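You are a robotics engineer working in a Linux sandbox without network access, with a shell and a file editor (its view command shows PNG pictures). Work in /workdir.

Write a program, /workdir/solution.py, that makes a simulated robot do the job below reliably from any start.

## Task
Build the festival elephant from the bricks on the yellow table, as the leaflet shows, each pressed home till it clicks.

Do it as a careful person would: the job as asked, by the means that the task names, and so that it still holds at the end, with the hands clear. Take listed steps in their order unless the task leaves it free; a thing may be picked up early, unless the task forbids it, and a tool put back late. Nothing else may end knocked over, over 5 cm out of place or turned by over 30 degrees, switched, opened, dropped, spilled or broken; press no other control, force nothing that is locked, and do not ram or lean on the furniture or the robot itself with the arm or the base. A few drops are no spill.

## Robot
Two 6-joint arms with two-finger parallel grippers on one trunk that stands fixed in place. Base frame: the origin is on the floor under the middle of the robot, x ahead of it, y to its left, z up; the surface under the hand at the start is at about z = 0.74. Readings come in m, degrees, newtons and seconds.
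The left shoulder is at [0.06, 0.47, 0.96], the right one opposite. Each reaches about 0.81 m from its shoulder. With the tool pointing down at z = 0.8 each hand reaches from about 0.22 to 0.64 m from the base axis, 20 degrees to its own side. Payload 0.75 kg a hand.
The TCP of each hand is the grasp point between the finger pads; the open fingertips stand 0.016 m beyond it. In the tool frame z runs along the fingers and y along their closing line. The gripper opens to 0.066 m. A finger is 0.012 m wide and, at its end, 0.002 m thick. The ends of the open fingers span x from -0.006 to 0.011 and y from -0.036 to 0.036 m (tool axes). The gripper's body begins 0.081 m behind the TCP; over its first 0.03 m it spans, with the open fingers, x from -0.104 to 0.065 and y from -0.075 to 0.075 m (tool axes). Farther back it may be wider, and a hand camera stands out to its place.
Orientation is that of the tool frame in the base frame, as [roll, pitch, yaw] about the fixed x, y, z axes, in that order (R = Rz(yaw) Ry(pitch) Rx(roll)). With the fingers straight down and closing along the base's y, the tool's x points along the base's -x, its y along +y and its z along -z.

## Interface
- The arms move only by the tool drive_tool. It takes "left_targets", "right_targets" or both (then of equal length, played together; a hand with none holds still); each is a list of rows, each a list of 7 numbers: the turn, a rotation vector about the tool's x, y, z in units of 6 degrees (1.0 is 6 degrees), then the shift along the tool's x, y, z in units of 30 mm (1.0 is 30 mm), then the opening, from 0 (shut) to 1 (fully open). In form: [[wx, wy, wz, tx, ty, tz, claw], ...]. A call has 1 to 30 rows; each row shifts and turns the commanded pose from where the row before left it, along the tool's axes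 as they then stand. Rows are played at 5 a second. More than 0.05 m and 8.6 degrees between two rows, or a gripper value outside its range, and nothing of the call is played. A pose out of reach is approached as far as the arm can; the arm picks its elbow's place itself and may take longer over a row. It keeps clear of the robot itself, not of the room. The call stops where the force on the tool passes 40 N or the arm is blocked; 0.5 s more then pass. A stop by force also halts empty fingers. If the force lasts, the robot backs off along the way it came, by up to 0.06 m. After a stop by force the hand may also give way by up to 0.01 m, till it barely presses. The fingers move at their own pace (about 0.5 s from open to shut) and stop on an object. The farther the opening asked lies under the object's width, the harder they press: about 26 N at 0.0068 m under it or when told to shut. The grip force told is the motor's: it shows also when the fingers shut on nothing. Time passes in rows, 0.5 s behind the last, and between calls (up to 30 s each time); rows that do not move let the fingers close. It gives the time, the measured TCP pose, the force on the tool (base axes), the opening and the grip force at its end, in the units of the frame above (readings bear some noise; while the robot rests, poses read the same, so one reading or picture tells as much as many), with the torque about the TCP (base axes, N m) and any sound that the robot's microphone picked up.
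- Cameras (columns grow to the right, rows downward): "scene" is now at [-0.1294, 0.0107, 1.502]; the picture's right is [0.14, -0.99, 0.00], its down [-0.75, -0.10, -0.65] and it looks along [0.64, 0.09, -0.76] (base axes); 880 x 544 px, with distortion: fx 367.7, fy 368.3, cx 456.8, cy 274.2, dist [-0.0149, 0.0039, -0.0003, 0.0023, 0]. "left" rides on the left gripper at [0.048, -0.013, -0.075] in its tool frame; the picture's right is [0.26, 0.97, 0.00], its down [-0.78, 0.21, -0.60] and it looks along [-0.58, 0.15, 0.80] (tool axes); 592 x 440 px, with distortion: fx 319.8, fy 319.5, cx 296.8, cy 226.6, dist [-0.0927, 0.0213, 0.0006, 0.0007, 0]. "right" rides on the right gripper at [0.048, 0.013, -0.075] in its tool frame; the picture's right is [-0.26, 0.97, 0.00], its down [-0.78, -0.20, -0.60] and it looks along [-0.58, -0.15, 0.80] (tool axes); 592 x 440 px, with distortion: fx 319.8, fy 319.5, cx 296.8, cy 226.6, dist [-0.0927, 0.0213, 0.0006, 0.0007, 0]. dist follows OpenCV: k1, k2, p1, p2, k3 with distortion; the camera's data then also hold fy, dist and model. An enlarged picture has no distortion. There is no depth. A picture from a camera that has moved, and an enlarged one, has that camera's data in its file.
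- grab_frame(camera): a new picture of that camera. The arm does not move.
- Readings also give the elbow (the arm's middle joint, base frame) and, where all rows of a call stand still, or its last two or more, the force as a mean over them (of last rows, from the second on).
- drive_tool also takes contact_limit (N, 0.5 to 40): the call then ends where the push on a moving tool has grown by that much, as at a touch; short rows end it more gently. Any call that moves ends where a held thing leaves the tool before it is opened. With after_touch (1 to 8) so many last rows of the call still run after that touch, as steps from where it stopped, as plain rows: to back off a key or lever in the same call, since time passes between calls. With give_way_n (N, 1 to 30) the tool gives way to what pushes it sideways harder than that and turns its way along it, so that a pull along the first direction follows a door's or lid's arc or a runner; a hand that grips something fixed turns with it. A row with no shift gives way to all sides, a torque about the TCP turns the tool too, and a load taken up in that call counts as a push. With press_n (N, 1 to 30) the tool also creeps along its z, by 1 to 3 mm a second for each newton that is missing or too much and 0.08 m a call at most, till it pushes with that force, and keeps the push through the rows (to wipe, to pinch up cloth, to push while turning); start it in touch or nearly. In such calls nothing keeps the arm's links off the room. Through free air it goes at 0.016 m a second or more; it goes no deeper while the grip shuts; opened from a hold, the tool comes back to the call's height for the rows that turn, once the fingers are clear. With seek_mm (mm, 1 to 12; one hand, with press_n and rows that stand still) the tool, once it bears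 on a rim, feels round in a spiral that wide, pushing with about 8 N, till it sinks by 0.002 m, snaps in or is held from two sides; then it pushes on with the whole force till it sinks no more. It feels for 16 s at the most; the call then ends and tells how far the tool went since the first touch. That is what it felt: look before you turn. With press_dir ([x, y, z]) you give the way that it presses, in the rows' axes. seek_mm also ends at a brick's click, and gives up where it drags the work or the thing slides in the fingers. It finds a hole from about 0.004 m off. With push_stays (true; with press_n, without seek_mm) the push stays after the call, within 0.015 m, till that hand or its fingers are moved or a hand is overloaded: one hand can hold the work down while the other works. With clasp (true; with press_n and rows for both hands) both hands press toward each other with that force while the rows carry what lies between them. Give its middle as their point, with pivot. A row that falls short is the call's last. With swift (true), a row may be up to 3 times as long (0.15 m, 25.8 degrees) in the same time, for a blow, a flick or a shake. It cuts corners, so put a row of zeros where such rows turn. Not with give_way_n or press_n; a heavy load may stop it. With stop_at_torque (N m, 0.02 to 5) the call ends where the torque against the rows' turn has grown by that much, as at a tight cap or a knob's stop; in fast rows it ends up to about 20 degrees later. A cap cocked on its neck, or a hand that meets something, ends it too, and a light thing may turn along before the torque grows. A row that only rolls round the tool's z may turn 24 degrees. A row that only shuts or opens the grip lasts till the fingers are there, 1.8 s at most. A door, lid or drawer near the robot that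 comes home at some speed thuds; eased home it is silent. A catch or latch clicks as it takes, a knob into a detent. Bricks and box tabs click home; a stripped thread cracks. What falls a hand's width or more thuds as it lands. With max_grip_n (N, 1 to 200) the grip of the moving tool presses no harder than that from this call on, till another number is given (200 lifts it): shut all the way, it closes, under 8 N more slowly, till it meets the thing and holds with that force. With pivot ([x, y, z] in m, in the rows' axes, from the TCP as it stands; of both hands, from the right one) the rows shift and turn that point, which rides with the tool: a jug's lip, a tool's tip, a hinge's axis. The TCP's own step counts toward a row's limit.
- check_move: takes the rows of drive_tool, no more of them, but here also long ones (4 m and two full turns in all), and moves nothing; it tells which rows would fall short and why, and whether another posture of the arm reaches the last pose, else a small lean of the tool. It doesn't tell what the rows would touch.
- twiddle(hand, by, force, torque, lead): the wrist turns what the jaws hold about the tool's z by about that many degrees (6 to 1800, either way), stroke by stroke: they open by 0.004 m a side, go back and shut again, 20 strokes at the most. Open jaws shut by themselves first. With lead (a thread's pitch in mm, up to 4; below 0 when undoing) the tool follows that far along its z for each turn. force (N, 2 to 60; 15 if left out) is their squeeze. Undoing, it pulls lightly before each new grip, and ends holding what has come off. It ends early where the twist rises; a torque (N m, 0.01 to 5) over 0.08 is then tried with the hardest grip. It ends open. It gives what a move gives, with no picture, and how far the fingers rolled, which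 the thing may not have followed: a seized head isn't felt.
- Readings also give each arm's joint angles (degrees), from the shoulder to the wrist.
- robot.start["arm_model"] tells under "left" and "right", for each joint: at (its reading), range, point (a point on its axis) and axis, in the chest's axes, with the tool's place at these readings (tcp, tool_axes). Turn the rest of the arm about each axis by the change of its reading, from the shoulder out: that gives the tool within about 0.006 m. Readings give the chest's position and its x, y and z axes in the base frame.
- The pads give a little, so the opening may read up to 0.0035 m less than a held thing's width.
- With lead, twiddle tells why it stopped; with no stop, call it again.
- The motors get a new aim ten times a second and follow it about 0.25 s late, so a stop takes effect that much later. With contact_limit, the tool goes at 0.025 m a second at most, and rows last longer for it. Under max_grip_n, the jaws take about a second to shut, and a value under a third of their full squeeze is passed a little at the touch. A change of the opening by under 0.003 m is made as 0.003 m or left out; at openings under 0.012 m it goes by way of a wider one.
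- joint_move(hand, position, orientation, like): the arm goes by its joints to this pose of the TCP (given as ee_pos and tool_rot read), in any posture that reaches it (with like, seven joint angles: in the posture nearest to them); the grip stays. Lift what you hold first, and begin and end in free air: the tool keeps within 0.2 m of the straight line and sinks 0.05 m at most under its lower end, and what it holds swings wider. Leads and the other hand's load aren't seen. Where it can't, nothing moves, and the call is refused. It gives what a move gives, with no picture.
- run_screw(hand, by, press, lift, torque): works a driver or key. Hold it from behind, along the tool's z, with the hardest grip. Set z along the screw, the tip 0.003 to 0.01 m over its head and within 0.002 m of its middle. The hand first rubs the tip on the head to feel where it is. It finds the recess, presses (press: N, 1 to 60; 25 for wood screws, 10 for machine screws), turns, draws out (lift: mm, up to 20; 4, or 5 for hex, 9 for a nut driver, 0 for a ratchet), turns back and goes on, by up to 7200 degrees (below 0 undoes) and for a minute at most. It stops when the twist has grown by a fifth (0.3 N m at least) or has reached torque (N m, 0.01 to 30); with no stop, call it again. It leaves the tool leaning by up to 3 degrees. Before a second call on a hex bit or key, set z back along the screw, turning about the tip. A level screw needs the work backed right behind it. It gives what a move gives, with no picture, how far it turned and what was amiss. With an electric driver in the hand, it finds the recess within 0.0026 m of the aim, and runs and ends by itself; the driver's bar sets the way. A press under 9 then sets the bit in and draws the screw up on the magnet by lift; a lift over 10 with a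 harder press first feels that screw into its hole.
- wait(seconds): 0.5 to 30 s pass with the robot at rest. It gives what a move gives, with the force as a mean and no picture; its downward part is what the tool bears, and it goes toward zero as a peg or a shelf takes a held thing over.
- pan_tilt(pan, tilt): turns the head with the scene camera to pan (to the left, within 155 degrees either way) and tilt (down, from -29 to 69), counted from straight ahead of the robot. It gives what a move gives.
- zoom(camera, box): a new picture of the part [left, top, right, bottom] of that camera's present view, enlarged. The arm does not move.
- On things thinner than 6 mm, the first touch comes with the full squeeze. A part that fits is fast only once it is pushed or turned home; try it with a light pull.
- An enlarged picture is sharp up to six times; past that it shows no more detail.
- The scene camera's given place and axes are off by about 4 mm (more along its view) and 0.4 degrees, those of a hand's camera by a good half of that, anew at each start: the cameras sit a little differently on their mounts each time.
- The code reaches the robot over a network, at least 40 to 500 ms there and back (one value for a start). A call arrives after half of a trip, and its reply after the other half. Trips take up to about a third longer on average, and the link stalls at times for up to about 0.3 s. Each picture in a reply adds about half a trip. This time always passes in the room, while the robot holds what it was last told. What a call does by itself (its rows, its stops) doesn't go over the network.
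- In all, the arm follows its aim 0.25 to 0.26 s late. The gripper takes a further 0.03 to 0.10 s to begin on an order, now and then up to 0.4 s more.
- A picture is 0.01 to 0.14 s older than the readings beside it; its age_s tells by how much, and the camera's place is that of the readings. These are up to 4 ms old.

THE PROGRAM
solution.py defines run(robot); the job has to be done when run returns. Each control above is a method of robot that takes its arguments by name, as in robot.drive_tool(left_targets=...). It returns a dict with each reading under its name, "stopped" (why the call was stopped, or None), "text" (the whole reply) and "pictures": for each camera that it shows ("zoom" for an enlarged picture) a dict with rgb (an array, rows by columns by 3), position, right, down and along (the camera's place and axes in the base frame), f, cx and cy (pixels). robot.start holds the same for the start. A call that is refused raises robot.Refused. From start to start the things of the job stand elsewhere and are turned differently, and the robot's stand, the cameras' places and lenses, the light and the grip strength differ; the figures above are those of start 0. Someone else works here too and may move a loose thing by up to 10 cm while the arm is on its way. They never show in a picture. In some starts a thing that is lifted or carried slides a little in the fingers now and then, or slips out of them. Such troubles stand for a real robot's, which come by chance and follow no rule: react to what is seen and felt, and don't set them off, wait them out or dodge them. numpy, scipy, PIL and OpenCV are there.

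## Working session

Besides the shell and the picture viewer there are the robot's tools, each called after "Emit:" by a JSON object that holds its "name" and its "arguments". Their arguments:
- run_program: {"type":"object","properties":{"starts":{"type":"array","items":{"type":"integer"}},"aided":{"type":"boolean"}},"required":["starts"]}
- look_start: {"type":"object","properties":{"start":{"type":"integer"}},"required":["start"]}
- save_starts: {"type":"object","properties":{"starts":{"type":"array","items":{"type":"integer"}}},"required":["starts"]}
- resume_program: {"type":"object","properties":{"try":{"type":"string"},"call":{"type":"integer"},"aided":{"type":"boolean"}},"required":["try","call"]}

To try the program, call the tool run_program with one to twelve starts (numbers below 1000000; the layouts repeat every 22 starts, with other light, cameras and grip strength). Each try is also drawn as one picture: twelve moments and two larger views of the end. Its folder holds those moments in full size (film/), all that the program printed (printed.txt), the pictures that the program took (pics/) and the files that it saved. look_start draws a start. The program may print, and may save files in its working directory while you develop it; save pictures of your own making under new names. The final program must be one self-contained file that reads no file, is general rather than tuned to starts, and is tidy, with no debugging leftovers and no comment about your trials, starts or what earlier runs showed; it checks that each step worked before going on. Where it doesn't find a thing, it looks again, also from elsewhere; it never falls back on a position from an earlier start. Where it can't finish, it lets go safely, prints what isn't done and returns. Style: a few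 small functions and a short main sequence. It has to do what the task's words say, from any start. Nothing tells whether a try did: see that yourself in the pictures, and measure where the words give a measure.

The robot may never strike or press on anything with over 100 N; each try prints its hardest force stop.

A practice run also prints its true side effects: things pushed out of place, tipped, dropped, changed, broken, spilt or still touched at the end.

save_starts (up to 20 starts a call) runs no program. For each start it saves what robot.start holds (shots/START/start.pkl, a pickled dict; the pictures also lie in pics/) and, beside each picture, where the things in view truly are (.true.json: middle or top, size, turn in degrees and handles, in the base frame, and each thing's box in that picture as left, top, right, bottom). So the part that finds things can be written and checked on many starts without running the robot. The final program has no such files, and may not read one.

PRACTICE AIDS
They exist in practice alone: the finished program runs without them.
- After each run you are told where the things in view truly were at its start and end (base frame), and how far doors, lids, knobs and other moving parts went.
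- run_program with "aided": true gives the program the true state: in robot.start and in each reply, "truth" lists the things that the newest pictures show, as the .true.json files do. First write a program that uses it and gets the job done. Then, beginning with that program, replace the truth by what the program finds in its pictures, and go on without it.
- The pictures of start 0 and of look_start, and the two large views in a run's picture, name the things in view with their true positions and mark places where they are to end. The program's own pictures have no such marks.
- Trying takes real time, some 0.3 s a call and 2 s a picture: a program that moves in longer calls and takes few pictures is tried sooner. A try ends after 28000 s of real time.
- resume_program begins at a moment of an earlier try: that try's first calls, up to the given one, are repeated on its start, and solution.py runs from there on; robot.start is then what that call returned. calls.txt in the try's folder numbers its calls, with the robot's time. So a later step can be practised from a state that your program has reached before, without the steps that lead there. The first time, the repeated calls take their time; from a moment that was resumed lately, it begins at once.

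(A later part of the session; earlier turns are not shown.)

```bash
cd /workdir; cat dev/act.py dev/dbg2.py
```

```text
# ---------------------------------------------------------------- handling

HOVER = 0.0068  # of a brick's underside over its seat, just clear of the studs


def sight(arm, model, guess, reach):
    """The pose of a thing near the guess, as the hand's camera sees it."""
    fit = search(arm.look(), model, guess, reach, range(-12, 13, 3), LOOSE, 4 if reach > 0.01 else 1)
    log('sight', model.main.name, round(fit.quality, 2), tw(inv(guess) @ fit.pose))  #DBG
    if fit.quality < 0.52:
        raise Setback(f'the {model.main.name} is not where it was seen')
    return fit.pose


def go_over(table, arm, T):
    """Bring the empty hand to the pose from above."""
    arm.command(arm.chain.joints(raised(T, max(0.02, table.summit(0.06) - T[2, 3]))))
    arm.glide(T)


class Load:
    """A brick that is picked up, and how it sits in the fingers."""

    def __init__(self, table, brick, grasp):
        self.table, self.arm, self.part, self.grasp = table, grasp.arm, brick.part, grasp
        arm, hold, B = grasp.arm, grasp.hold, brick.pose
        go_over(table, arm, backed(B @ hold, 0.07))
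        B = sight(arm, self.part.model, B, 0.03)
        arm.opening = grasp.width + SPARE
        arm.glide(backed(B @ hold, 0.032))
        for _ in range(4):
            B = sight(arm, self.part.model, B, 0.008)
            off = twist(inv(B @ hold) @ arm.pose)[3:]
            log('off', tw(inv(B @ hold) @ arm.pose))  #DBG
            if (abs(off) < (0.0022, 0.0025, 0.0018)).all():
                break
            if abs(off[1]) > 0.004 and off[2] < -0.02:
                arm.move(backed(B @ hold, 0.028))
            arm.move(B @ hold)
        arm.grip(0)
        if abs(arm.width - grasp.width + 0.001) > 0.004:
            raise Setback(f'the fingers missed the {self.part.name}')
        self.held, self.origin = inv(arm.pose) @ B, brick.pose
        self.sag = arm.pose[2, 3] - (brick.pose @ inv(self.held))[2, 3]
        log('gripped', arm.width, 'sag', round(self.sag, 4))  #DBG

    def find(self, view):
        """Measure the brick in the fingers, where it may have slid."""
        if self.arm.width < self.grasp.width - 0.006:
            raise Setback(f'the {self.part.name} slipped out')
        guess = self.arm.pose @ self.held
        fit = search(view, self.part.model, guess, 0.006, (-4, 0, 4), NEAR, 1)
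        if fit.quality < 0.6:
            tips = self.arm.pose @ flat(0, 0, 0.012)
            slid = [tips @ turn(0, a, 0) @ flat(0, 0, z) @ inv(tips) @ guess for a in (-24, -12, 0, 12, 24) for z in (0, 0.005)]
            fit = max([fit] + [search(view, self.part.model, T, 0.01, (-4, 0, 4), 2 * NEAR, 1) for T in slid], key=lambda f: f.quality)
        self.q = fit.quality  #DBG
        if fit.quality < 0.45:
            raise Setback(f'the {self.part.name} cannot be made out in the fingers')
        self.held = inv(self.arm.pose) @ fit.pose
        view.blockers.append(hull(carry(fit.pose, self.part.envelope * 1.06)))

    def carry_over(self, B):
        """Bring the brick to this pose, as low as what lies on the way allows."""
        T = B @ inv(self.held)
        track = np.array([self.arm.chain.forward(q)[:2, 3] for q in self.arm.path(self.arm.q, self.arm.chain.joints(T))])
        passes = norm(track - self.table.plate[:2, 3], axis=1).min() < 0.2
        self.arm.cross(T, (self.table.summit(0.02) if passes else TABLE + 0.044) + (T - B)[2, 3])

    def lay(self, place):
        arm = self.arm
        self.carry_over(raised(place, 0.025))
        self.find(arm.look())
        T = raised(place @ inv(self.held), self.sag)
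        arm.move(raised(T, 0.006))
        arm.move(raised(T, -0.004))
        log('laid', tw(inv(T) @ arm.pose), arm.force)  #DBG
        self.release()

    def release(self):
        self.arm.grip(self.grasp.width + SPARE)
        self.arm.glide(backed(self.arm.pose, 0.04))
        self.arm.grip(OPEN)


class Fitting:
    """Sets a held brick on its seat and presses it home."""

    def __init__(self, load, step, seat):
        self.load, self.arm, self.seat = load, load.arm, seat
        self.stage, self.plate = load.table.stage, load.table.plate
        self.aside = step.away * 0.007

    def tool(self, lift, aside=0.0, shift=(0, 0)):
        return self.plate @ flat(aside + shift[0], shift[1], lift) @ self.seat @ inv(self.load.held)

    def look(self, reach=0.005):
        """Measure the brick and the plate in one picture: how far the brick is off sideways, and how high."""
        view = self.arm.look()
        self.load.find(view)
        wide = reach > 0.01
        fit = search(view, self.stage, self.plate, reach, range(-8, 9, 2) if wide else (-2, 0, 2), LOOSE, 5 if wide else 1)
        if fit.quality < 0.5:
            log('plate', round(fit.quality, 2))  #DBG
            raise Setback('the plate is not where it was seen')
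        self.plate = fit.pose
        corners = self.load.part.studs * (1, 1, 0)
        self.off = carry(inv(self.plate) @ self.arm.pose @ self.load.held, corners) - carry(self.seat, corners)
        log('  q %.2f %.2f' % (self.load.q, fit.quality), tw(inv(self.plate @ self.seat) @ self.arm.pose @ self.load.held), 'H', tw(self.load.grasp.hold @ self.load.held), 'F', self.arm.force, 'clicks', self.arm.clicks)  #DBG
        return norm(self.off[:, :2], axis=1).max(), self.off[:, 2].mean()

    def arrive(self):
        """Come down towards the seat; two looks have to agree on which studs are which."""
        self.load.carry_over(raised(self.plate @ self.seat, 0.07))
        self.look(0.035)
        for lift in (0.04, 0.06, 0.035):
            self.arm.glide(self.tool(lift, self.aside))
            before = self.plate
            self.look(0.025)
            if apart(before @ self.seat, self.plate @ self.seat)[0] < 0.007:
                break
        else:
            raise Setback('the plate cannot be made out for sure')
        self.arm.move(self.tool(0.016, self.aside))
        self.look(0.007)

    def line_up(self, shift):
        """Hover right over the studs; tells whether that was reached."""
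        for k in range(6):
            back = self.plate[:3, 0] * self.aside + (0, 0, 0.008)
            self.arm.approach(self.tool(HOVER, 0, shift), back, 0.9 if k == 0 else 0.6)
            self.look()
            miss = norm(self.off[:, :2] - shift, axis=1).max()
            if miss < 0.0005 + 0.00008 * k and self.off[:, 2].min() > 0.0048 and self.off[:, 2].mean() < 0.0085:
                return True
        return False

    def press(self):
        """Lower the brick; if the studs have entered, push straight down, harder and harder, till it clicks."""
        arm = self.arm
        arm.move(raised(arm.pose, 0.002 - self.off[:, 2].mean()))
        log('lowered')  #DBG
        self.look()  #DBG
        clicks, lead = arm.clicks, -arm.chain.jacobian(arm.q)[5] / STIFFNESS
        rest = np.where([0, 1, 1, 0, 0, 0], arm.q - LAG[1], arm.aim)
        for force in (7, 13, 19, 25, 31, 37):
            arm.command(rest + lead * force)
            log('press', force)  #DBG
            miss, height = self.look()
            if height < 0.0015 and (arm.clicks > clicks or force > 30):
                arm.command(arm.q - LAG.mean(0))
                return True
            if miss > 0.0012 or height > 0.0043 and force > 10:
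                break
        arm.move(raised(arm.pose, 0.01))
        return False

    def run(self):
        self.arrive()
        for k in range(10):
            shift = 0.0005 * (k > 1) * np.array([np.cos(2.4 * k), np.sin(2.4 * k)])
            if apart(self.load.grasp.hold @ self.load.held, np.eye(4))[1] > 12 or self.load.held[2, 3] > 0.031:
                raise Setback(f'the {self.load.part.name} has slid too far in the fingers')
            if self.line_up(shift) and self.press():
                return self.load.release()
        raise Setback(f'the {self.load.part.name} does not go home')


def put_on(table, step, brick, grasp, seat):
    load = Load(table, brick, grasp)
    try:
        Fitting(load, step, seat).run()
    except Setback:
        if load.arm.width > grasp.width - 0.006:
            load.lay(load.origin)
        raise


def slide(table, arm, model, pose, hold, opening, shift, depth):
    """Set the fingertips down on a thing, or behind it, and draw it along the table."""
    go_over(table, arm, backed(pose @ hold, 0.08))
    pose = sight(arm, model, pose, 0.035)
    arm.opening = opening
    arm.glide(raised(pose @ hold, 0.03))
    arm.move(raised(pose @ hold, 0.006))
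    T = raised(pose @ hold, -depth)
    arm.move(T)
    arm.glide(*[frame(shift * t) @ T for t in np.linspace(0, 1, int(norm(shift) / 0.03) + 2)[1:]])
    log('slid', tw(inv(frame(shift) @ T) @ arm.pose), arm.force)  #DBG
    arm.glide(raised(arm.pose, 0.05))
    arm.grip(OPEN)


# ---------------------------------------------------------------- the job

def relay(table, brick, arms, merit, avoid=False):
    way = relay_way(table, brick, arms, merit, avoid)
    if way:
        log('RELAY', brick.part.name, brick.pose[:2, 3], way[0].arm.hand, tw(DOWN @ turn(0, 0, 0) @ inv(flat(0, 0, 0, bearing(-way[0].hold[:, 0])) @ DOWN) @ way[0].hold @ DOWN), way[1][:2, 3])  #DBG
        Load(table, brick, way[0]).lay(way[1])
    return bool(way)


def clear_lane(table, arms, lane, builder, but=None):
    """Take one brick out of the lane; tells whether there was one."""
    blocking = in_the_way(table, lane, but)
    for brick in sorted(blocking, key=lambda b: min(span(arm, b.pose[:3, 3]) for arm in arms)):
        if relay(table, brick, arms, lambda P: 0.3 * (span(builder, P) > 0.53) + 0.3 * (span(builder, P) < 0.25), grown(lane, 0.015)):
            return True
    if blocking:
        raise Setback('a brick in the way cannot be taken')
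    return False


def bring_plate(table, arms):
    for arm, shift, lane in plate_ways(table, arms)[:12]:
        hold = plate_touch(table, arm, shift)
        if hold is not None:
            log('PLATE', arm.hand, table.plate[:2, 3], shift, [b.part.name for b in in_the_way(table, lane)])  #DBG
            if not clear_lane(table, arms, lane, arm):
                slide(table, arm, table.stage, table.plate, hold, OPEN, shift, 0.002)
            return
    raise Setback('the plate cannot be brought within reach')


def bring_brick(table, arms, step, builder):
    """One move that gets the step's brick nearer to being taken by the builder."""
    other = arms[arms[0] is builder]
    wanted = sorted((b for b in table.bricks if b.part is step.part), key=lambda b: span(builder, b.pose[:3, 3]))
    for brick in wanted:
        if relay(table, brick, arms, lambda P: np.where(abs(span(builder, P) - 0.41) < 0.135, 0, np.inf)):
            return
    for brick in wanted:
        way = not grasps(table, brick, arms, TILTS) and rake_way(table, brick, arms)
        if way:
            arm, hold, opening, shift, lane = way
            log('RAKE', brick.part.name, arm.hand, shift)  #DBG
            if not clear_lane(table, arms, lane, builder, brick):
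                slide(table, arm, brick.part.model, brick.pose, hold, opening, shift, 0)
            return

    def crowding(b):
        return min(norm((b.pose - wanted[0].pose)[:2, 3]) - 0.08, max(span(arm, b.pose[:3, 3]) for arm in arms) - 0.62)

    for brick in sorted((b for b in table.bricks if b is not wanted[0]), key=crowding)[:4]:
        if relay(table, brick, arms, lambda P: np.where((norm(P - wanted[0].pose[:3, 3], axis=1) > 0.12) & (
                np.maximum(span(builder, P), span(other, P)) > 0.72), 0.3 * (span(builder, P) > 0.53), np.inf)):
            return
    raise Setback(f'no way is found to take the {step.part.name}')


def look_over(robot, arms, built):
    """Survey the table from the head; for a brick that it doesn't show, look with the hands."""
    for arm in arms:
        arm.park()
    table = Survey(overview(robot), built)
    log('SURVEY', built, 'plate q %.2f' % table.plate_quality, None if table.plate is None else table.plate[:2, 3], len(table.bricks), 'unknown', [GRID[u].mean(0)[:2] for u in table.unknown])  #DBG
    if table.plate is None:
        raise Setback('the plate is not to be seen')
    for arm, (x, y, yaw) in product(arms, ((0.33, 0.08, 0), (0.33, 0.36, 0), (0.5, 0.2, 45), (0.33, 0.55, 0))):
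        if built == len(LEAFLET) or any(b.part is LEAFLET[built].part for b in table.bricks):
            break
        side = np.sign(arm.chain.shoulder[1])
        arm.command(arm.chain.joints(flat(x, side * y, 0.93, side * (95 + yaw)) @ DOWN))
        table.bricks += [b for b in Survey(arm.look(), built, LOOSE).bricks
                         if all(norm((b.pose - known.pose)[:2, 3]) > 0.03 for known in table.bricks)]
        arm.park()
    return table


def advance(table, arms):
    """Do the next thing that is needed; tells whether that put a brick on."""
    step = LEAFLET[table.built]
    if not any(b.part is step.part for b in table.bricks):
        raise Setback(f'the {step.part.name} is not to be seen')
    seat = (table.plate @ step.slot)[:3, 3]
    builder = min(arms, key=lambda arm: span(arm, seat))
    suits = handy(table.plate[:3, 3], builder, arms[arms[0] is builder], 0.04)
    if not (suits or table.built and 0.28 < span(builder, seat) < 0.55 and seat[0] > 0.27):
        bring_plate(table, arms)
    elif way := direct_way(table, step, arms):
        log('PUT', table.built, step.part.name, way[1].arm.hand, way[0].pose[:2, 3], 'cost %.2f' % way[1].cost)  #DBG
        put_on(table, step, *way)
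        return True
    else:
        bring_brick(table, arms, step, builder)
    return False


def recover(arms):
    for arm in arms:
        if arm.pose[2, 3] < 0.95:
            arm.grip(arm.width + 0.012)
            arm.glide(raised(arm.pose, 0.06))
            arm.grip(OPEN)


def run(robot):
    robot = Spy(robot)  #DBG
    arms = [Arm(robot, hand) for hand in ('left', 'right')]
    robot.pan_tilt(pan=0, tilt=52)
    built = setbacks = 0
    for _ in range(80):
        try:
            table = look_over(robot, arms, built)
            table.doubt = setbacks
            if built == len(LEAFLET) or setbacks > 8:
                break
            if advance(table, arms):
                built, setbacks = built + 1, 0
        except (Setback, robot.Refused) as why:
            print(why)
            setbacks += 1
            recover(arms)
    print('built', built)
import pickle, time
np.set_printoptions(precision=3, suppress=True, linewidth=200)
T0=time.time(); CALLS=[0]
def log(*a): print('[%d %ds]'%(CALLS[0],time.time()-T0),*a)
def tw(T):
    v=twist(T); return '(%s | %s)'%(' '.join('%.1f'%x for x in v[3:]*1000),' '.join('%.1f'%x for x in np.degrees(v[:3])))
class Spy:
    def __init__(self,r): self._r=r; self.start=r.start; self.Refused=r.Refused
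    def __getattr__(self,n):
        f=getattr(self._r,n)
        def g(**k):
            CALLS[0]+=1; r=f(**k)
            if r.get('heard'): log('HEARD',r['heard'])
            return r
        return g
```

```bash
cd /workdir; ls; cat build.sh; ./build.sh; wc -l solution.py
```

```text
build.sh
dev
mk.sh
mont.py
pics
runs
shots
solution.py
start0
#!/bin/bash
cd /workdir/dev
if [ "$1" = final ]; then cat head.py see.py survey.py arms.py plan.py act.py | grep -v '#DBG$' > ../solution.py
else cat head.py dbg2.py see.py survey.py arms.py plan.py act.py $1 > ../solution.py; fi
python -c "import ast;ast.parse(open('/workdir/solution.py').read())"
1149 solution.py
```

Emit:
{"name": "run_program", "arguments": {"starts": [1]}}

```text
start 1: the program ran to its end; ended at 1300 s after 1470 calls; force stops 0; side effects: none; picture: runs/017_start1/film.png
truly, at the start (base frame, m): green base plate middle [0.501, -0.263, 0.745], turned -92.0 degrees; grey two-by-two brick middle [0.385, -0.093, 0.752], turned -126.0 degrees; grey two-by-two brick middle [0.394, -0.174, 0.752], turned -75.0 degrees; grey two-by-six brick middle [0.405, 0.195, 0.752], turned -104.0 degrees; grey two-by-two sloped brick middle [0.553, -0.109, 0.752], turned -134.0 degrees; grey one-by-two brick middle [0.475, -0.098, 0.752], turned -79.0 degrees; red two-by-four brick middle [0.638, -0.217, 0.752], turned -23.0 degrees; grey two-by-four brick middle [0.329, -0.171, 0.752], turned 98.0 degrees; pink two-by-four brick middle [0.627, -0.545, 0.752], turned -51.0 degrees; grey two-by-two sloped brick middle [0.419, 0.009, 0.752], turned -98.0 degrees; blue two-by-two brick middle [0.476, 0.056, 0.752], turned 91.0 degrees; orange round brick middle [0.563, -0.408, 0.752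], turned 70.0 degrees
truly, at the end (base frame, m): green base plate middle [0.464, -0.297, 0.745], turned -95.0 degrees; grey two-by-two brick middle [0.459, -0.345, 0.758], turned 85.0 degrees; grey two-by-two brick middle [0.465, -0.281, 0.758], turned -5.0 degrees; grey two-by-six brick middle [0.462, -0.313, 0.777], turned -95.0 degrees; grey two-by-two sloped brick middle [0.468, -0.249, 0.816], turned 85.0 degrees; grey one-by-two brick middle [0.469, -0.241, 0.777], turned -5.0 degrees; red two-by-four brick middle [0.46, -0.329, 0.796], turned 85.0 degrees; grey two-by-four brick middle [0.466, -0.265, 0.797], turned -95.0 degrees; pink two-by-four brick middle [0.465, -0.281, 0.816], turned -5.0 degrees; grey two-by-two sloped brick middle [0.469, -0.233, 0.758], turned 85.0 degrees; blue two-by-two brick middle [0.46, -0.329, 0.816], turned 175.0 degrees; orange round brick middle [0.46, -0.329, 0.835], turned 175.0 degrees
 clicks 9
[1398 1351s] lowered
[1399 1351s]   q 0.83 0.87 (0.0 0.3 3.1 | 0.2 -0.5 0.4) H (1.0 -0.1 3.0 | 1.5 0.1 0.1) F [-0.7  0.6  4.6] clicks 9
[1400 1353s] press 7
[1401 1354s]   q 0.83 0.87 (0.0 0.4 2.5 | 0.1 -0.4 0.6) H (0.9 -0.2 2.9 | 1.7 0.1 0.1) F [ 1.8 -1.4 12.2] clicks 9
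[1402 1356s] press 13
[1403 1356s]   q 0.83 0.88 (0.1 0.4 -0.0 | -0.0 -0.5 0.5) H (0.9 -0.2 3.1 | 1.4 -0.0 0.0) F [ 3.8  0.3 13.5] clicks 9
[1404 1358s] HEARD click
[1404 1358s] press 19
[1405 1359s]   q 0.83 0.88 (0.1 0.4 -0.0 | -0.1 -0.2 0.5) H (1.1 -0.1 3.0 | 1.5 0.1 0.0) F [ 3.9  0.9 18. ] clicks 10
[1420 1373s] SURVEY 10 plate q 0.78 [ 0.468 -0.294] 1 unknown []
[1420 1374s] PUT 10 orange round right [ 0.569 -0.406] cost 0.07
[1423 1376s] sight orange round 0.84 (5.2 6.7 -2.2 | 0.7 -4.8 -5.0)
[1425 1378s] sight orange round 0.82 (-5.9 -2.9 2.9 | 0.1 -1.8 -0.6)
[1425 1378s] off (4.3 6.8 -28.6 | 2.1 0.3 -0.6)
[1428 1379s] sight orange round 0.8 (-4.5 -2.3 1.8 | -0.7 0.2 -0.4)
[1428 1379s] off (4.2 4.4 3.7 | -0.1 1.0 -0.4)
[1430 1380s] sight orange round 0.8 (-0.0 -0.6 1.2 | -0.1 -0.1 -0.2)
[1430 1380s] off (1.4 0.5 3.3 | 0.2 0.2 -0.4)
[1432 1381s] sight orange round 0.8 (0.5 -0.2 0.3 | 0.0 -0.0 0.1)
[1432 1381s] off (1.9 -0.8 3.2 | 0.1 0.4 0.0)
[1434 1383s] gripped 0.0301 sag 0.0027
[1436 1389s]   q 0.78 0.54 (-8.1 15.6 68.4 | 3.0 1.0 5.1) H (-0.3 0.9 0.9 | 0.5 -0.2 0.2) F [ 3.2  0.5 -0.6] clicks 10
[1438 1391s]   q 0.77 0.56 (0.6 -6.4 41.4 | 1.8 -0.1 0.4) H (-0.8 0.8 0.7 | 0.7 0.2 -0.0) F [0.2 0.2 1.3] clicks 10
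[1440 1393s]   q 0.78 0.74 (1.4 -6.1 15.1 | 1.6 -0.0 0.3) H (-0.6 0.7 0.6 | 0.8 0.3 -0.0) F [0.6 0.2 2.4] clicks 10
[1443 1396s]   q 0.77 0.85 (2.0 -4.3 5.6 | 1.5 -0.1 0.1) H (-0.8 0.9 0.8 | 0.8 0.2 -0.0) F [0.3 0.2 1.2] clicks 10
[1446 1399s]   q 0.76 0.86 (1.0 0.0 6.0 | 0.1 -0.2 -0.3) H (-0.5 1.0 0.7 | 0.8 0.2 -0.1) F [0.7 0.1 1.1] clicks 10
[1449 1401s]   q 0.77 0.87 (-0.1 0.1 6.8 | -0.2 0.4 -0.0) H (-0.2 1.3 -0.0 | 0.8 0.2 -0.2) F [0.1 0.2 0.8] clicks 10
[1450 1402s] lowered
[1451 1403s]   q 0.77 0.86 (0.0 -0.2 2.8 | 0.1 0.1 -0.0) H (-0.6 1.0 0.6 | 0.9 0.5 -0.1) F [-1.6 -1.7  6. ] clicks 10
[1452 1405s] press 7
[1453 1406s]   q 0.77 0.86 (-0.1 -0.3 1.9 | -0.1 0.3 0.2) H (-0.7 1.0 0.7 | 0.8 0.4 -0.1) F [-0.2 -1.3 11.2] clicks 10
[1454 1408s] HEARD click
[1454 1408s] press 13
[1455 1409s]   q 0.75 0.86 (0.0 -0.2 -0.3 | -0.2 0.2 0.2) H (-0.8 1.2 1.0 | 0.6 0.3 -0.1) F [ 3.6  0.6 12.6] clicks 11
[1470 1422s] SURVEY 11 plate q 0.78 [ 0.467 -0.294] 0 unknown []
built 11
```

View /workdir/runs/017_start1/film.png

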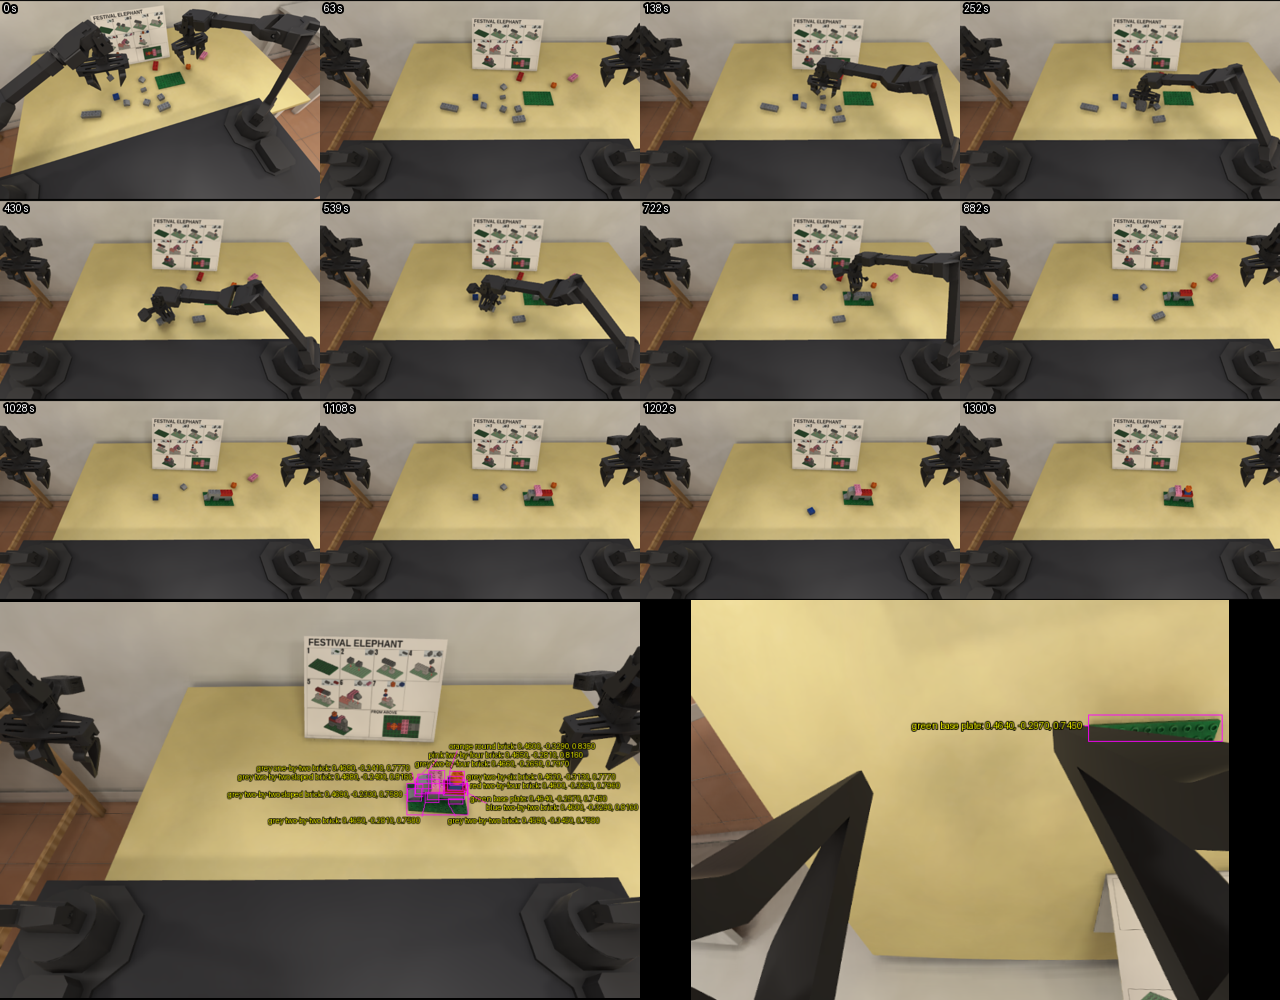

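```bash
cd /workdir; cp solution.py dev/sol_v1_debug.py; cut -c1-150 runs/017_start1/printed.txt | head -230
```

```text
[12 12s] SURVEY 0 plate q 0.92 [ 0.504 -0.26 ] 11 unknown []
[12 13s] PLATE right [ 0.504 -0.26 ] [-0.034 -0.04   0.   ] []
[15 17s] sight green plate 0.95 (11.2 7.3 1.1 | 1.1 -7.2 -4.8)
[19 20s] slid (-5.9 3.6 -6.9 | 0.0 -1.2 -1.0) [2.8 2.9 5. ]
[32 34s] SURVEY 0 plate q 0.92 [ 0.475 -0.294] 11 unknown []
[32 34s] PUT 0 grey 2x2 right [ 0.389 -0.091] cost 0.01
[35 39s] sight grey 2x2 0.8 (1.3 16.5 3.7 | 5.9 -2.9 -5.0)
[37 40s] sight grey 2x2 0.84 (-0.2 -6.4 1.7 | 0.3 -0.7 -0.9)
[37 40s] off (0.6 5.1 -30.4 | 0.6 0.8 -1.3)
[40 42s] sight grey 2x2 0.84 (-1.2 -4.8 0.8 | -0.5 -0.3 -0.4)
[40 42s] off (1.0 4.5 1.8 | -0.3 0.9 -0.5)
[42 44s] sight grey 2x2 0.82 (0.2 -0.5 1.5 | -0.0 -0.0 -0.1)
[42 44s] off (1.9 0.7 4.3 | -0.1 0.5 -0.3)
[44 45s] sight grey 2x2 0.83 (0.2 0.0 -0.2 | -0.1 0.0 -0.0)
[44 45s] off (1.9 0.2 3.1 | -0.2 0.4 -0.4)
[46 46s] gripped 0.0304 sag 0.006
[48 50s]   q 0.80 0.55 (-12.0 -4.4 72.2 | -1.2 -0.1 5.8) H (0.3 -0.2 0.9 | 0.3 0.2 -0.0) F [ 2.5  1.8 -0.7] clicks 0
[50 52s]   q 0.86 0.63 (7.7 -0.0 42.9 | 0.4 3.9 0.1) H (-0.2 -0.5 1.2 | 0.2 0.2 -0.0) F [-0.4  0.3  1.1] clicks 0
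[52 54s]   q 0.81 0.52 (4.4 3.1 13.8 | 1.1 -1.5 0.7) H (0.1 -0.4 0.9 | 0.1 -0.0 -0.1) F [0.2 0.3 1.1] clicks 0
[55 56s] plate 0.44
[59 61s] laid (-0.4 1.0 1.2 | -0.0 0.1 -0.2) [-2.1 -2.   8.3]
the plate is not where it was seen
[76 77s] SURVEY 0 plate q 0.92 [ 0.475 -0.293] 11 unknown []
[76 77s] PUT 0 grey 2x2 right [ 0.396 -0.093] cost 0.04
[79 81s] sight grey 2x2 0.82 (3.7 16.0 3.2 | 5.5 -3.6 -4.8)
[81 83s] sight grey 2x2 0.86 (-1.0 -5.8 1.7 | 0.1 -0.7 -1.0)
[81 83s] off (-1.7 5.6 -29.3 | 0.3 1.1 -1.2)
[84 84s] sight grey 2x2 0.83 (-2.0 -4.9 1.5 | -0.6 -0.3 -0.4)
[84 84s] off (-1.1 6.0 2.5 | -0.6 0.5 -0.2)
[86 86s] sight grey 2x2 0.83 (0.1 -0.8 2.1 | -0.1 -0.1 -0.1)
[86 86s] off (0.7 0.3 4.0 | -0.4 0.4 -0.3)
[88 87s] sight grey 2x2 0.83 (0.5 0.8 -1.0 | 0.1 0.1 0.2)
[88 87s] off (0.5 -1.1 0.6 | 0.0 0.1 0.3)
[89 88s] gripped 0.0305 sag 0.006
[91 92s]   q 0.80 0.54 (-11.0 -4.9 70.0 | -1.7 -0.6 6.4) H (0.4 -0.3 0.6 | 0.3 0.2 0.7) F [ 2.6  0.8 -0.4] clicks 0
[93 94s]   q 0.83 0.56 (3.8 -1.2 43.2 | 1.1 1.5 0.2) H (0.8 -0.5 0.4 | 0.1 -0.0 0.6) F [-2.5 -0.2  0.6] clicks 0
[95 96s] plate 0.47
[99 102s] laid (0.1 0.8 1.0 | -0.3 0.1 -0.5) [-3.1 -2.3 10.5]
the plate is not where it was seen
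[116 119s] SURVEY 0 plate q 0.92 [ 0.475 -0.294] 11 unknown []
[116 119s] PUT 0 grey 2x2 right [ 0.401 -0.093] cost 0.27
[119 124s] sight grey 2x2 0.85 (4.7 16.0 3.3 | 5.5 -4.8 -4.9)
[121 125s] sight grey 2x2 0.85 (-2.0 -6.4 2.3 | -0.8 -0.6 -0.9)
[121 125s] off (6.6 1.7 -29.8 | 1.0 0.9 -0.9)
[123 126s] sight grey 2x2 0.83 (-2.8 -4.5 0.8 | -0.4 0.5 -0.3)
[123 126s] off (5.2 2.2 2.2 | -0.3 0.4 -0.5)
[125 127s] sight grey 2x2 0.83 (0.1 -0.3 1.2 | 0.1 0.1 -0.1)
[125 127s] off (0.3 -0.6 2.9 | 0.0 0.1 -0.2)
[127 129s] sight grey 2x2 0.84 (0.7 0.4 0.0 | -0.0 -0.1 0.0)
[127 129s] off (-1.0 -1.0 1.5 | 0.1 -0.1 0.2)
[128 130s] gripped 0.0304 sag 0.006
[130 136s]   q 0.79 0.56 (-5.4 10.6 70.0 | 0.2 1.3 5.7) H (-0.4 0.9 1.0 | 0.5 -0.4 0.1) F [ 3.   1.3 -2.1] clicks 0
[132 138s]   q 0.83 0.55 (-0.4 -3.5 43.7 | 0.9 -1.0 0.1) H (-0.9 1.4 1.6 | 0.5 0.2 -0.2) F [0.9 0.8 0.3] clicks 0
[134 140s]   q 0.81 0.54 (0.9 -5.4 15.0 | 1.0 -1.2 0.5) H (-0.6 1.6 1.0 | 0.5 0.1 -0.2) F [ 0.2 -0.5  1.4] clicks 0
[137 143s] plate 0.43
[141 151s] laid (0.6 0.4 0.9 | 0.1 0.1 -0.1) [-2.7 -1.1  8.5]
the plate is not where it was seen
[158 168s] SURVEY 0 plate q 0.92 [ 0.474 -0.294] 11 unknown []
[158 168s] PUT 0 grey 2x2 right [ 0.398 -0.172] cost 0.75
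[161 172s] sight grey 2x2 0.86 (-10.1 14.1 2.8 | 6.8 0.6 -5.7)
[163 174s] sight grey 2x2 0.82 (3.4 -7.0 1.5 | -0.2 -0.4 -0.7)
[163 174s] off (6.4 -4.0 -30.5 | 0.5 -0.2 -0.9)
[166 175s] sight grey 2x2 0.8 (2.2 -4.3 1.4 | -0.8 -0.1 -0.6)
[166 175s] off (4.2 -3.8 2.4 | 0.6 0.6 -0.5)
[168 177s] sight grey 2x2 0.8 (0.3 -0.1 0.7 | 0.1 0.2 0.0)
[168 177s] off (1.1 0.4 1.1 | -0.2 0.0 -0.3)
[169 178s] gripped 0.0304 sag 0.0051
[172 186s]   q 0.79 0.56 (-6.3 10.2 73.2 | -0.8 2.3 5.8) H (-0.4 -0.6 -0.1 | 0.3 0.1 -0.0) F [ 1.   0.2 -0.7] clicks 0
[174 188s]   q 0.85 0.56 (-1.3 -5.2 45.1 | 1.1 -1.1 0.5) H (-0.8 -0.8 -0.1 | 0.2 0.3 -0.4) F [-2.  -0.1  1.1] clicks 0
[176 190s]   q 0.84 0.53 (2.1 -4.7 14.5 | 1.4 -1.4 0.2) H (-0.8 -0.5 0.2 | 0.1 0.3 -0.1) F [0.9 0.2 1.1] clicks 0
[179 193s] plate 0.41
[184 202s] laid (1.5 -0.5 3.4 | 0.1 0.2 -0.2) [-1.1 -1.1 13.3]
the plate is not where it was seen
[201 219s] SURVEY 0 plate q 0.92 [ 0.474 -0.294] 11 unknown []
[201 219s] PUT 0 grey 2x2 right [ 0.406 -0.168] cost 0.49
[204 223s] sight grey 2x2 0.87 (-8.3 14.7 2.1 | 6.7 -0.2 -5.6)
[206 225s] sight grey 2x2 0.82 (2.3 -6.2 2.3 | -0.2 -0.4 -1.2)
[206 225s] off (6.1 -2.8 -29.3 | 0.6 -0.2 -1.5)
[208 226s] sight grey 2x2 0.81 (1.5 -5.6 0.8 | -0.5 -0.0 -0.2)
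[208 226s] off (5.8 -3.8 3.3 | 0.5 0.3 -0.3)
[210 228s] sight grey 2x2 0.81 (0.5 0.3 1.4 | -0.1 -0.2 0.0)
[210 228s] off (-0.7 -1.1 3.9 | 0.4 0.0 0.1)
[212 229s] sight grey 2x2 0.81 (-0.3 0.6 -0.5 | 0.1 0.2 0.1)
[212 229s] off (0.4 -0.4 -0.6 | -0.2 -0.3 0.2)
[213 230s] gripped 0.0304 sag 0.0047
[216 238s]   q 0.81 0.53 (-5.2 10.2 68.9 | -0.4 1.4 6.2) H (-0.8 -0.3 -0.2 | 0.4 0.2 0.1) F [ 0.7  0.8 -1.4] clicks 0
[218 240s]   q 0.83 0.56 (0.4 -2.8 41.4 | 1.6 -2.5 0.6) H (-0.6 -0.1 -0.5 | 0.3 0.2 -0.0) F [-1.1  0.1  0.9] clicks 0
[220 242s]   q 0.82 0.52 (3.2 -4.8 12.9 | 1.0 -0.5 0.1) H (-1.1 -0.5 -0.2 | 0.1 0.5 0.0) F [0.7 0.  1. ] clicks 0
[223 245s] plate 0.44
[228 254s] laid (1.4 -1.5 1.2 | 0.3 -0.1 -0.3) [-5.1 -3.1 13.6]
the plate is not where it was seen
[245 272s] SURVEY 0 plate q 0.92 [ 0.475 -0.294] 11 unknown []
[245 272s] PUT 0 grey 2x2 right [ 0.408 -0.091] cost 0.94
[248 276s] sight grey 2x2 0.75 (-16.5 7.7 2.7 | 5.2 4.5 -4.5)
[250 277s] sight grey 2x2 0.72 (6.2 -3.3 3.0 | 0.1 0.5 -1.0)
[250 277s] off (-7.6 -3.1 -27.2 | -0.3 0.7 -1.2)
[252 278s] sight grey 2x2 0.79 (4.0 -2.4 1.0 | -0.0 -0.4 -0.3)
[252 278s] off (-4.9 -1.0 3.9 | -0.5 -0.5 -0.4)
[254 279s] sight grey 2x2 0.78 (0.2 0.3 1.4 | 0.1 -0.0 0.0)
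[254 279s] off (-1.2 1.6 4.0 | -0.5 -0.3 -0.5)
[256 281s] sight grey 2x2 0.79 (-0.1 0.0 -0.3 | -0.0 0.1 0.1)
[256 281s] off (-0.1 1.9 2.3 | -0.6 0.2 -0.2)
[258 282s] gripped 0.0304 sag 0.0063
[260 286s]   q 0.80 0.54 (10.7 5.7 70.6 | 2.1 0.6 5.9) H (-0.2 0.3 0.2 | 0.0 -0.3 -0.3) F [ 4.   1.1 -2.2] clicks 0
[262 289s]   q 0.86 0.55 (-3.9 2.9 44.7 | -1.9 -1.4 0.3) H (-0.4 1.0 -0.1 | 0.1 -0.2 -0.4) F [-2.1 -1.3  1.1] clicks 0
[264 290s]   q 0.83 0.56 (-6.0 -2.9 13.1 | -1.1 -1.5 0.6) H (-0.0 0.2 -0.2 | 0.1 -0.2 -0.5) F [ 0.1 -0.2  1.9] clicks 0
[267 293s] plate 0.44
[271 299s] laid (-0.0 -0.0 1.5 | -0.2 -0.2 -0.4) [-5.7 -7.5 11.6]
the plate is not where it was seen
[288 315s] SURVEY 0 plate q 0.92 [ 0.475 -0.294] 11 unknown []
[288 315s] PUT 0 grey 2x2 right [ 0.417 -0.09 ] cost 0.57
[291 319s] sight grey 2x2 0.83 (8.0 14.9 3.6 | 3.6 -5.7 -4.1)
[293 320s] sight grey 2x2 0.82 (-4.4 -5.6 1.4 | 0.3 0.0 -1.0)
[293 320s] off (3.3 -5.5 -29.7 | -0.1 -0.4 -1.1)
[296 321s] sight grey 2x2 0.78 (-2.8 -3.5 1.3 | -0.1 0.2 -0.7)
[296 321s] off (2.4 -6.1 6.2 | 0.4 -0.3 -1.0)
[298 323s] sight grey 2x2 0.83 (0.2 -0.4 1.4 | -0.0 -0.1 -0.0)
[298 323s] off (-0.3 -0.6 3.9 | -0.1 -0.2 0.0)
[300 324s] sight grey 2x2 0.83 (0.5 0.5 -0.3 | 0.1 0.0 0.3)
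[300 324s] off (1.1 0.6 0.2 | 0.0 -0.1 0.2)
[301 324s] gripped 0.0304 sag 0.0062
[304 332s]   q 0.80 0.55 (11.0 3.1 71.2 | 1.5 -0.5 5.7) H (-1.0 0.6 0.2 | 0.1 -0.2 0.0) F [ 3.2  0.9 -0.5] clicks 0
[306 334s]   q 0.84 0.64 (-25.7 2.4 41.3 | -1.1 -7.0 0.2) H (-0.9 0.5 -0.3 | 0.1 -0.1 -0.1) F [-1.  -1.6  0.4] clicks 0
[308 336s]   q 0.80 0.87 (16.6 -6.2 55.0 | -0.8 -0.0 0.2) H (-1.5 0.0 -0.0 | 0.3 -0.1 -0.2) F [ 3.6  0.4 -1.1] clicks 0
[310 338s]   q 0.83 0.89 (-2.9 1.8 38.5 | 0.1 0.3 -0.0) H (-0.9 0.9 -0.1 | 0.3 -0.1 -0.1) F [-2.6 -0.9  0.1] clicks 0
[312 340s]   q 0.82 0.87 (-4.5 -2.6 12.5 | -0.6 0.3 0.5) H (-1.0 0.6 0.1 | 0.2 -0.0 -0.1) F [0.1 0.8 1. ] clicks 0
[315 342s]   q 0.80 0.87 (-1.7 -1.6 4.5 | -0.1 0.2 0.1) H (-1.1 0.6 0.2 | 0.3 0.1 -0.2) F [ 0.3 -1.3  5.1] clicks 0
[318 344s]   q 0.81 0.88 (0.2 -0.4 5.3 | -0.3 -0.3 0.2) H (-1.0 0.2 0.2 | 0.3 0.1 -0.1) F [ 0.  -0.1  0.9] clicks 0
[319 345s] lowered
[320 346s]   q 0.81 0.88 (0.2 -0.7 4.5 | -0.2 -0.2 0.2) H (-1.1 0.4 0.2 | 0.3 0.1 -0.1) F [-1.9 -1.4  8.5] clicks 0
[321 347s] press 7
[322 347s]   q 0.81 0.88 (0.2 -0.7 4.6 | -0.2 -0.2 0.6) H (-1.1 0.8 0.1 | 0.3 0.1 -0.1) F [-1.7 -1.1 12.7] clicks 0
[323 348s] press 13
[324 349s]   q 0.81 0.88 (0.2 -0.7 4.3 | 0.0 0.4 0.5) H (-1.3 1.0 0.1 | 0.5 0.7 -0.1) F [-0.6 -0.9 17.4] clicks 0
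[328 352s]   q 0.82 0.88 (0.8 -0.2 5.9 | -0.1 0.1 -0.2) H (-1.4 0.6 0.1 | 0.6 0.7 -0.2) F [0.8 0.5 1.2] clicks 0
[331 354s]   q 0.81 0.87 (-0.6 -0.2 7.0 | 0.1 0.2 0.3) H (-1.2 0.5 0.2 | 0.5 0.8 -0.2) F [ 1.1 -0.8  1.1] clicks 0
[334 356s]   q 0.81 0.87 (0.2 0.1 7.0 | 0.2 -0.4 -0.0) H (-1.4 0.7 0.2 | 0.6 0.8 -0.2) F [ 0.2 -0.2  1. ] clicks 0
[335 357s] lowered
[336 358s]   q 0.81 0.87 (-0.1 -0.0 3.4 | -0.0 -0.2 0.1) H (-1.3 1.0 0.1 | 0.5 0.8 -0.2) F [-0.8  0.1  5.9] clicks 0
[337 359s] press 7
[338 360s]   q 0.80 0.87 (-0.1 0.0 3.0 | 0.1 -0.2 0.1) H (-1.2 0.8 0.6 | 0.5 0.8 -0.2) F [-0.5 -1.   9.7] clicks 0
[339 360s] HEARD click
[339 360s] press 13
[340 362s]   q 0.80 0.87 (-0.1 -0.1 0.2 | -0.0 -0.1 0.1) H (-1.4 0.8 0.2 | 0.4 0.9 -0.1) F [ 2.   0.3 11.6] clicks 1
[355 376s] SURVEY 1 plate q 0.90 [ 0.475 -0.294] 10 unknown []
[355 376s] PUT 1 grey 2x2 right [ 0.412 -0.166] cost 0.03
[358 379s] sight grey 2x2 0.83 (-4.8 15.1 2.8 | 6.5 -1.0 -5.8)
[360 380s] sight grey 2x2 0.86 (2.0 -7.0 2.4 | 0.1 -0.7 -0.7)
[360 380s] off (2.9 7.6 -29.6 | 0.4 0.9 -1.1)
[363 382s] sight grey 2x2 0.84 (0.4 -4.7 0.6 | -0.8 -0.3 -0.3)
[363 382s] off (0.9 4.7 0.9 | -0.9 0.4 -0.5)
[365 383s] sight grey 2x2 0.84 (0.1 -0.2 0.8 | 0.1 -0.0 0.0)
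[365 383s] off (-0.1 -0.1 1.7 | 0.1 0.2 0.1)
[366 384s] gripped 0.0304 sag 0.0049
[368 388s]   q 0.81 0.88 (-2.2 -8.5 70.7 | -0.8 7.2 5.3) H (-0.3 -0.3 1.3 | 0.6 0.5 -0.1) F [-0.5  0.4 -3. ] clicks 1
[370 390s]   q 0.83 0.91 (5.6 4.0 39.8 | 0.7 -0.0 0.9) H (0.2 -0.3 1.3 | 0.5 0.4 -0.2) F [0.3 0.8 0.8] clicks 1
[372 392s]   q 0.79 0.91 (4.1 2.4 15.5 | 0.7 -0.9 0.1) H (-0.3 -0.4 1.9 | 0.5 -0.0 -0.1) F [0.6 0.8 0.9] clicks 1
[375 394s]   q 0.84 0.91 (0.8 0.2 6.8 | 0.0 -0.3 0.0) H (-0.3 -0.3 1.6 | 0.4 -0.2 -0.1) F [0. 0. 1.] clicks 1
[378 396s]   q 0.84 0.91 (0.2 -0.6 7.1 | -0.1 0.2 -0.0) H (-0.2 -0.2 1.3 | 0.3 -0.2 -0.1) F [0.9 0.  0.6] clicks 1
[381 398s]   q 0.85 0.90 (0.1 0.4 6.8 | -0.0 -0.1 -0.1) H (0.0 0.0 1.3 | 0.4 -0.1 -0.2) F [-0.3  0.1  0.8] clicks 1
[382 399s] lowered
[383 400s]   q 0.85 0.91 (-0.1 1.4 4.5 | 0.1 -0.1 0.1) H (-0.4 -0.4 1.9 | 0.4 -0.2 -0.1) F [-3.  -1.1  8.3] clicks 1
[384 401s] press 7
[385 402s]   q 0.85 0.91 (-0.2 1.4 4.3 | -0.1 -0.5 0.5) H (-0.2 -0.3 1.9 | 0.4 -0.6 0.0) F [-2.6 -1.8 18.9] clicks 1
[389 405s]   q 0.84 0.90 (-0.7 -1.5 6.6 | -0.2 -0.1 -0.3) H (0.0 -0.4 1.6 | 0.2 -0.7 -0.1) F [-0.2 -0.1  0.9] clicks 1
[392 407s]   q 0.84 0.90 (0.1 0.1 6.3 | 0.2 0.2 0.1) H (0.1 0.0 1.9 | 0.2 -0.7 -0.1) F [ 0.5 -0.3  2. ] clicks 1
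[393 408s] lowered
[394 409s]   q 0.84 0.90 (0.1 0.1 3.5 | 0.2 0.2 -0.1) H (-0.1 -0.6 1.9 | 0.3 -0.6 -0.1) F [-1.  -1.5  5.5] clicks 1
[395 410s] press 7
[396 410s]   q 0.84 0.90 (0.1 0.1 2.9 | 0.1 0.2 0.1) H (-0.3 -0.3 1.9 | 0.3 -0.6 -0.1) F [ 0.5 -0.3 11.2] clicks 1
[397 411s] HEARD click
[397 411s] press 13
[398 412s]   q 0.85 0.90 (0.1 0.1 0.3 | 0.3 0.1 0.1) H (-0.2 -0.3 1.8 | 0.3 -0.8 -0.1) F [ 2.8  0.9 13.4] clicks 2
[413 427s] SURVEY 2 plate q 0.90 [ 0.474 -0.293] 9 unknown []
[413 427s] RELAY grey 2x6 [0.407 0.198] left (0.0 0.0 23.5 | 0.0 0.0 0.0) [0.314 0.004]
[416 431s] sight grey 2x6 0.86 (-7.1 3.0 3.6 | 0.5 2.4 2.5)
[418 432s] sight grey 2x6 0.87 (2.0 -0.2 0.2 | 0.5 -0.3 0.3)
[418 432s] off (-1.6 -2.0 -32.2 | -0.3 -0.2 0.2)
[420 433s] sight grey 2x6 0.86 (1.3 -1.5 0.2 | -0.5 0.2 -0.1)
[420 433s] off (-2.3 -0.5 -0.9 | 0.7 0.0 -0.0)
[422 434s] sight grey 2x6 0.86 (0.2 0.4 0.6 | 0.1 -0.1 0.1)
[422 434s] off (-0.1 0.5 0.5 | -0.1 0.0 0.4)
[423 435s] gripped 0.0304 sag 0.0043
[427 440s] laid (-1.3 -0.2 -1.6 | -0.1 -0.3 0.1) [-0.6  1.6 15.1]
[441 453s] SURVEY 2 plate q 0.90 [ 0.474 -0.293] 9 unknown []
[441 453s] PUT 2 grey 2x6 right [0.32  0.005] cost 0.14
[444 456s] sight grey 2x6 0.85 (16.4 9.1 5.5 | 1.7 -7.4 -4.0)
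[446 458s] sight grey 2x6 0.86 (-5.4 -3.6 2.3 | 0.1 0.2 -1.2)
[446 458s] off (-2.6 5.7 -26.3 | -0.2 0.4 -1.3)
[449 459s] sight grey 2x6 0.85 (-3.3 -1.4 0.5 | 0.1 0.1 -0.2)
[449 459s] off (-2.4 2.3 1.1 | -0.1 0.0 -0.4)
[451 460s] sight grey 2x6 0.83 (-1.1 -1.0 0.4 | -0.5 0.0 -0.1)
[451 460s] off (-0.6 0.9 2.6 | -0.4 -0.0 -0.3)
[453 461s] sight grey 2x6 0.82 (0.1 -0.1 0.5 | 0.3 -0.0 0.0)
[453 461s] off (1.5 2.0 3.9 | 0.1 0.2 -0.0)
[455 463s] gripped 0.0304 sag 0.0076
[457 467s] plate 0.3
[461 472s] laid (-0.7 -1.1 0.4 | 0.1 -0.2 0.0) [0.5 0.2 6.5]
the plate is not where it was seen
[478 487s] SURVEY 2 plate q 0.90 [ 0.474 -0.293] 9 unknown []
[478 487s] PUT 2 grey 2x6 right [0.328 0.006] cost 0.15
[481 491s] sight grey 2x6 0.85 (16.6 7.5 5.2 | 1.3 -7.5 -4.0)
[483 492s] sight grey 2x6 0.86 (-5.4 -2.7 2.6 | -0.3 -0.1 -1.1)
[483 492s] off (-5.1 4.6 -27.4 | -0.5 0.4 -1.3)
[486 493s] sight grey 2x6 0.84 (-4.3 -1.4 0.2 | -0.2 0.4 -0.4)
[486 493s] off (-1.3 5.9 4.1 | -1.1 0.2 -0.6)
[488 495s] sight grey 2x6 0.84 (0.1 -0.9 1.3 | -0.3 -0.1 0.0)
[488 495s] off (0.5 1.2 3.8 | -0.2 0.3 0.1)
[490 496s] sight grey 2x6 0.82 (-0.1 -0.1 0.0 | 0.0 -0.0 -0.0)
[490 496s] off (1.9 2.3 3.9 | -0.4 0.4 -0.1)
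[492 497s] gripped 0.0304 sag 0.0077
[494 501s]   q 0.84 0.72 (-8.1 -6.4 68.4 | 0.7 4.2 5.0) H (0.7 -0.5 1.6 | 0.2 -0.1 0.2) F [ 2.6  1.2 -0.5] clicks 2
[496 503s]   q 0.83 0.86 (7.5 4.9 40.8 | -0.5 2.6 1.4) H (0.4 -0.6 1.4 | 0.0 -0.0 0.0) F [0.5 0.3 0.3] clicks 2
[498 505s]   q 0.86 0.83 (-2.9 -0.2 61.6 | -0.3 -0.5 -0.2) H (0.7 -0.2 1.7 | 0.3 -0.1 0.2) F [ 1.8  0.1 -1.9] clicks 2
[500 507s]   q 0.86 0.86 (7.6 1.0 17.8 | -0.1 0.0 0.3) H (0.8 -0.7 1.4 | -0.0 0.0 0.2) F [0.3 0.3 1.6] clicks 2
[503 510s]   q 0.88 0.87 (0.8 1.5 6.6 | -0.0 -0.2 0.0) H (0.7 -0.2 1.5 | -0.2 -0.1 0.2) F [0.8 0.  0.7] clicks 2
[506 512s]   q 0.88 0.87 (-0.1 0.0 6.4 | 0.0 0.1 0.4) H (0.6 -0.3 1.3 | -0.1 -0.0 0.2) F [0.6 0.5 0.4] clicks 2
[507 513s] lowered
[508 514s]   q 0.88 0.86 (-0.0 -0.1 3.9 | -0.0 0.0 0.0) H (0.5 -0.5 1.8 | -0.2 0.0 0.1) F [-1.  -0.3  5.2] clicks 2
[509 515s] press 7
[510 516s]   q 0.88 0.86 (-0.0 -0.1 3.4 | -0.2 0.0 0.0) H (0.8 -0.7 1.4 | -0.1 0.1 0.1) F [-1.4 -0.6 10.9] clicks 2
[511 517s] press 13
[512 518s]   q 0.88 0.86 (-0.0 -0.1 3.3 | -0.2 0.1 0.0) H (0.8 -0.7 1.5 | -0.1 0.0 0.1) F [ 1.1 -0.5 16.3] clicks 2
[513 520s] press 19
[514 520s]   q 0.88 0.86 (-0.1 -0.0 2.9 | -0.4 0.0 0.1) H (0.8 -0.8 1.7 | -0.2 -0.1 0.2) F [ 2.5  0.6 18.8] clicks 2
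[515 522s] HEARD click
[515 522s] press 25
[516 523s]   q 0.88 0.86 (-0.1 -0.0 0.3 | -0.2 0.0 0.0) H (0.6 -0.8 1.8 | -0.2 -0.2 0.0) F [ 4.7  1.6 24.6] clicks 3
[531 536s] SURVEY 3 plate q 0.83 [ 0.474 -0.293] 8 unknown []
[531 536s] RELAY grey slope [0.422 0.012] right (-2.1 0.0 24.0 | 0.0 -10.0 0.0) [ 0.378 -0.028]
```

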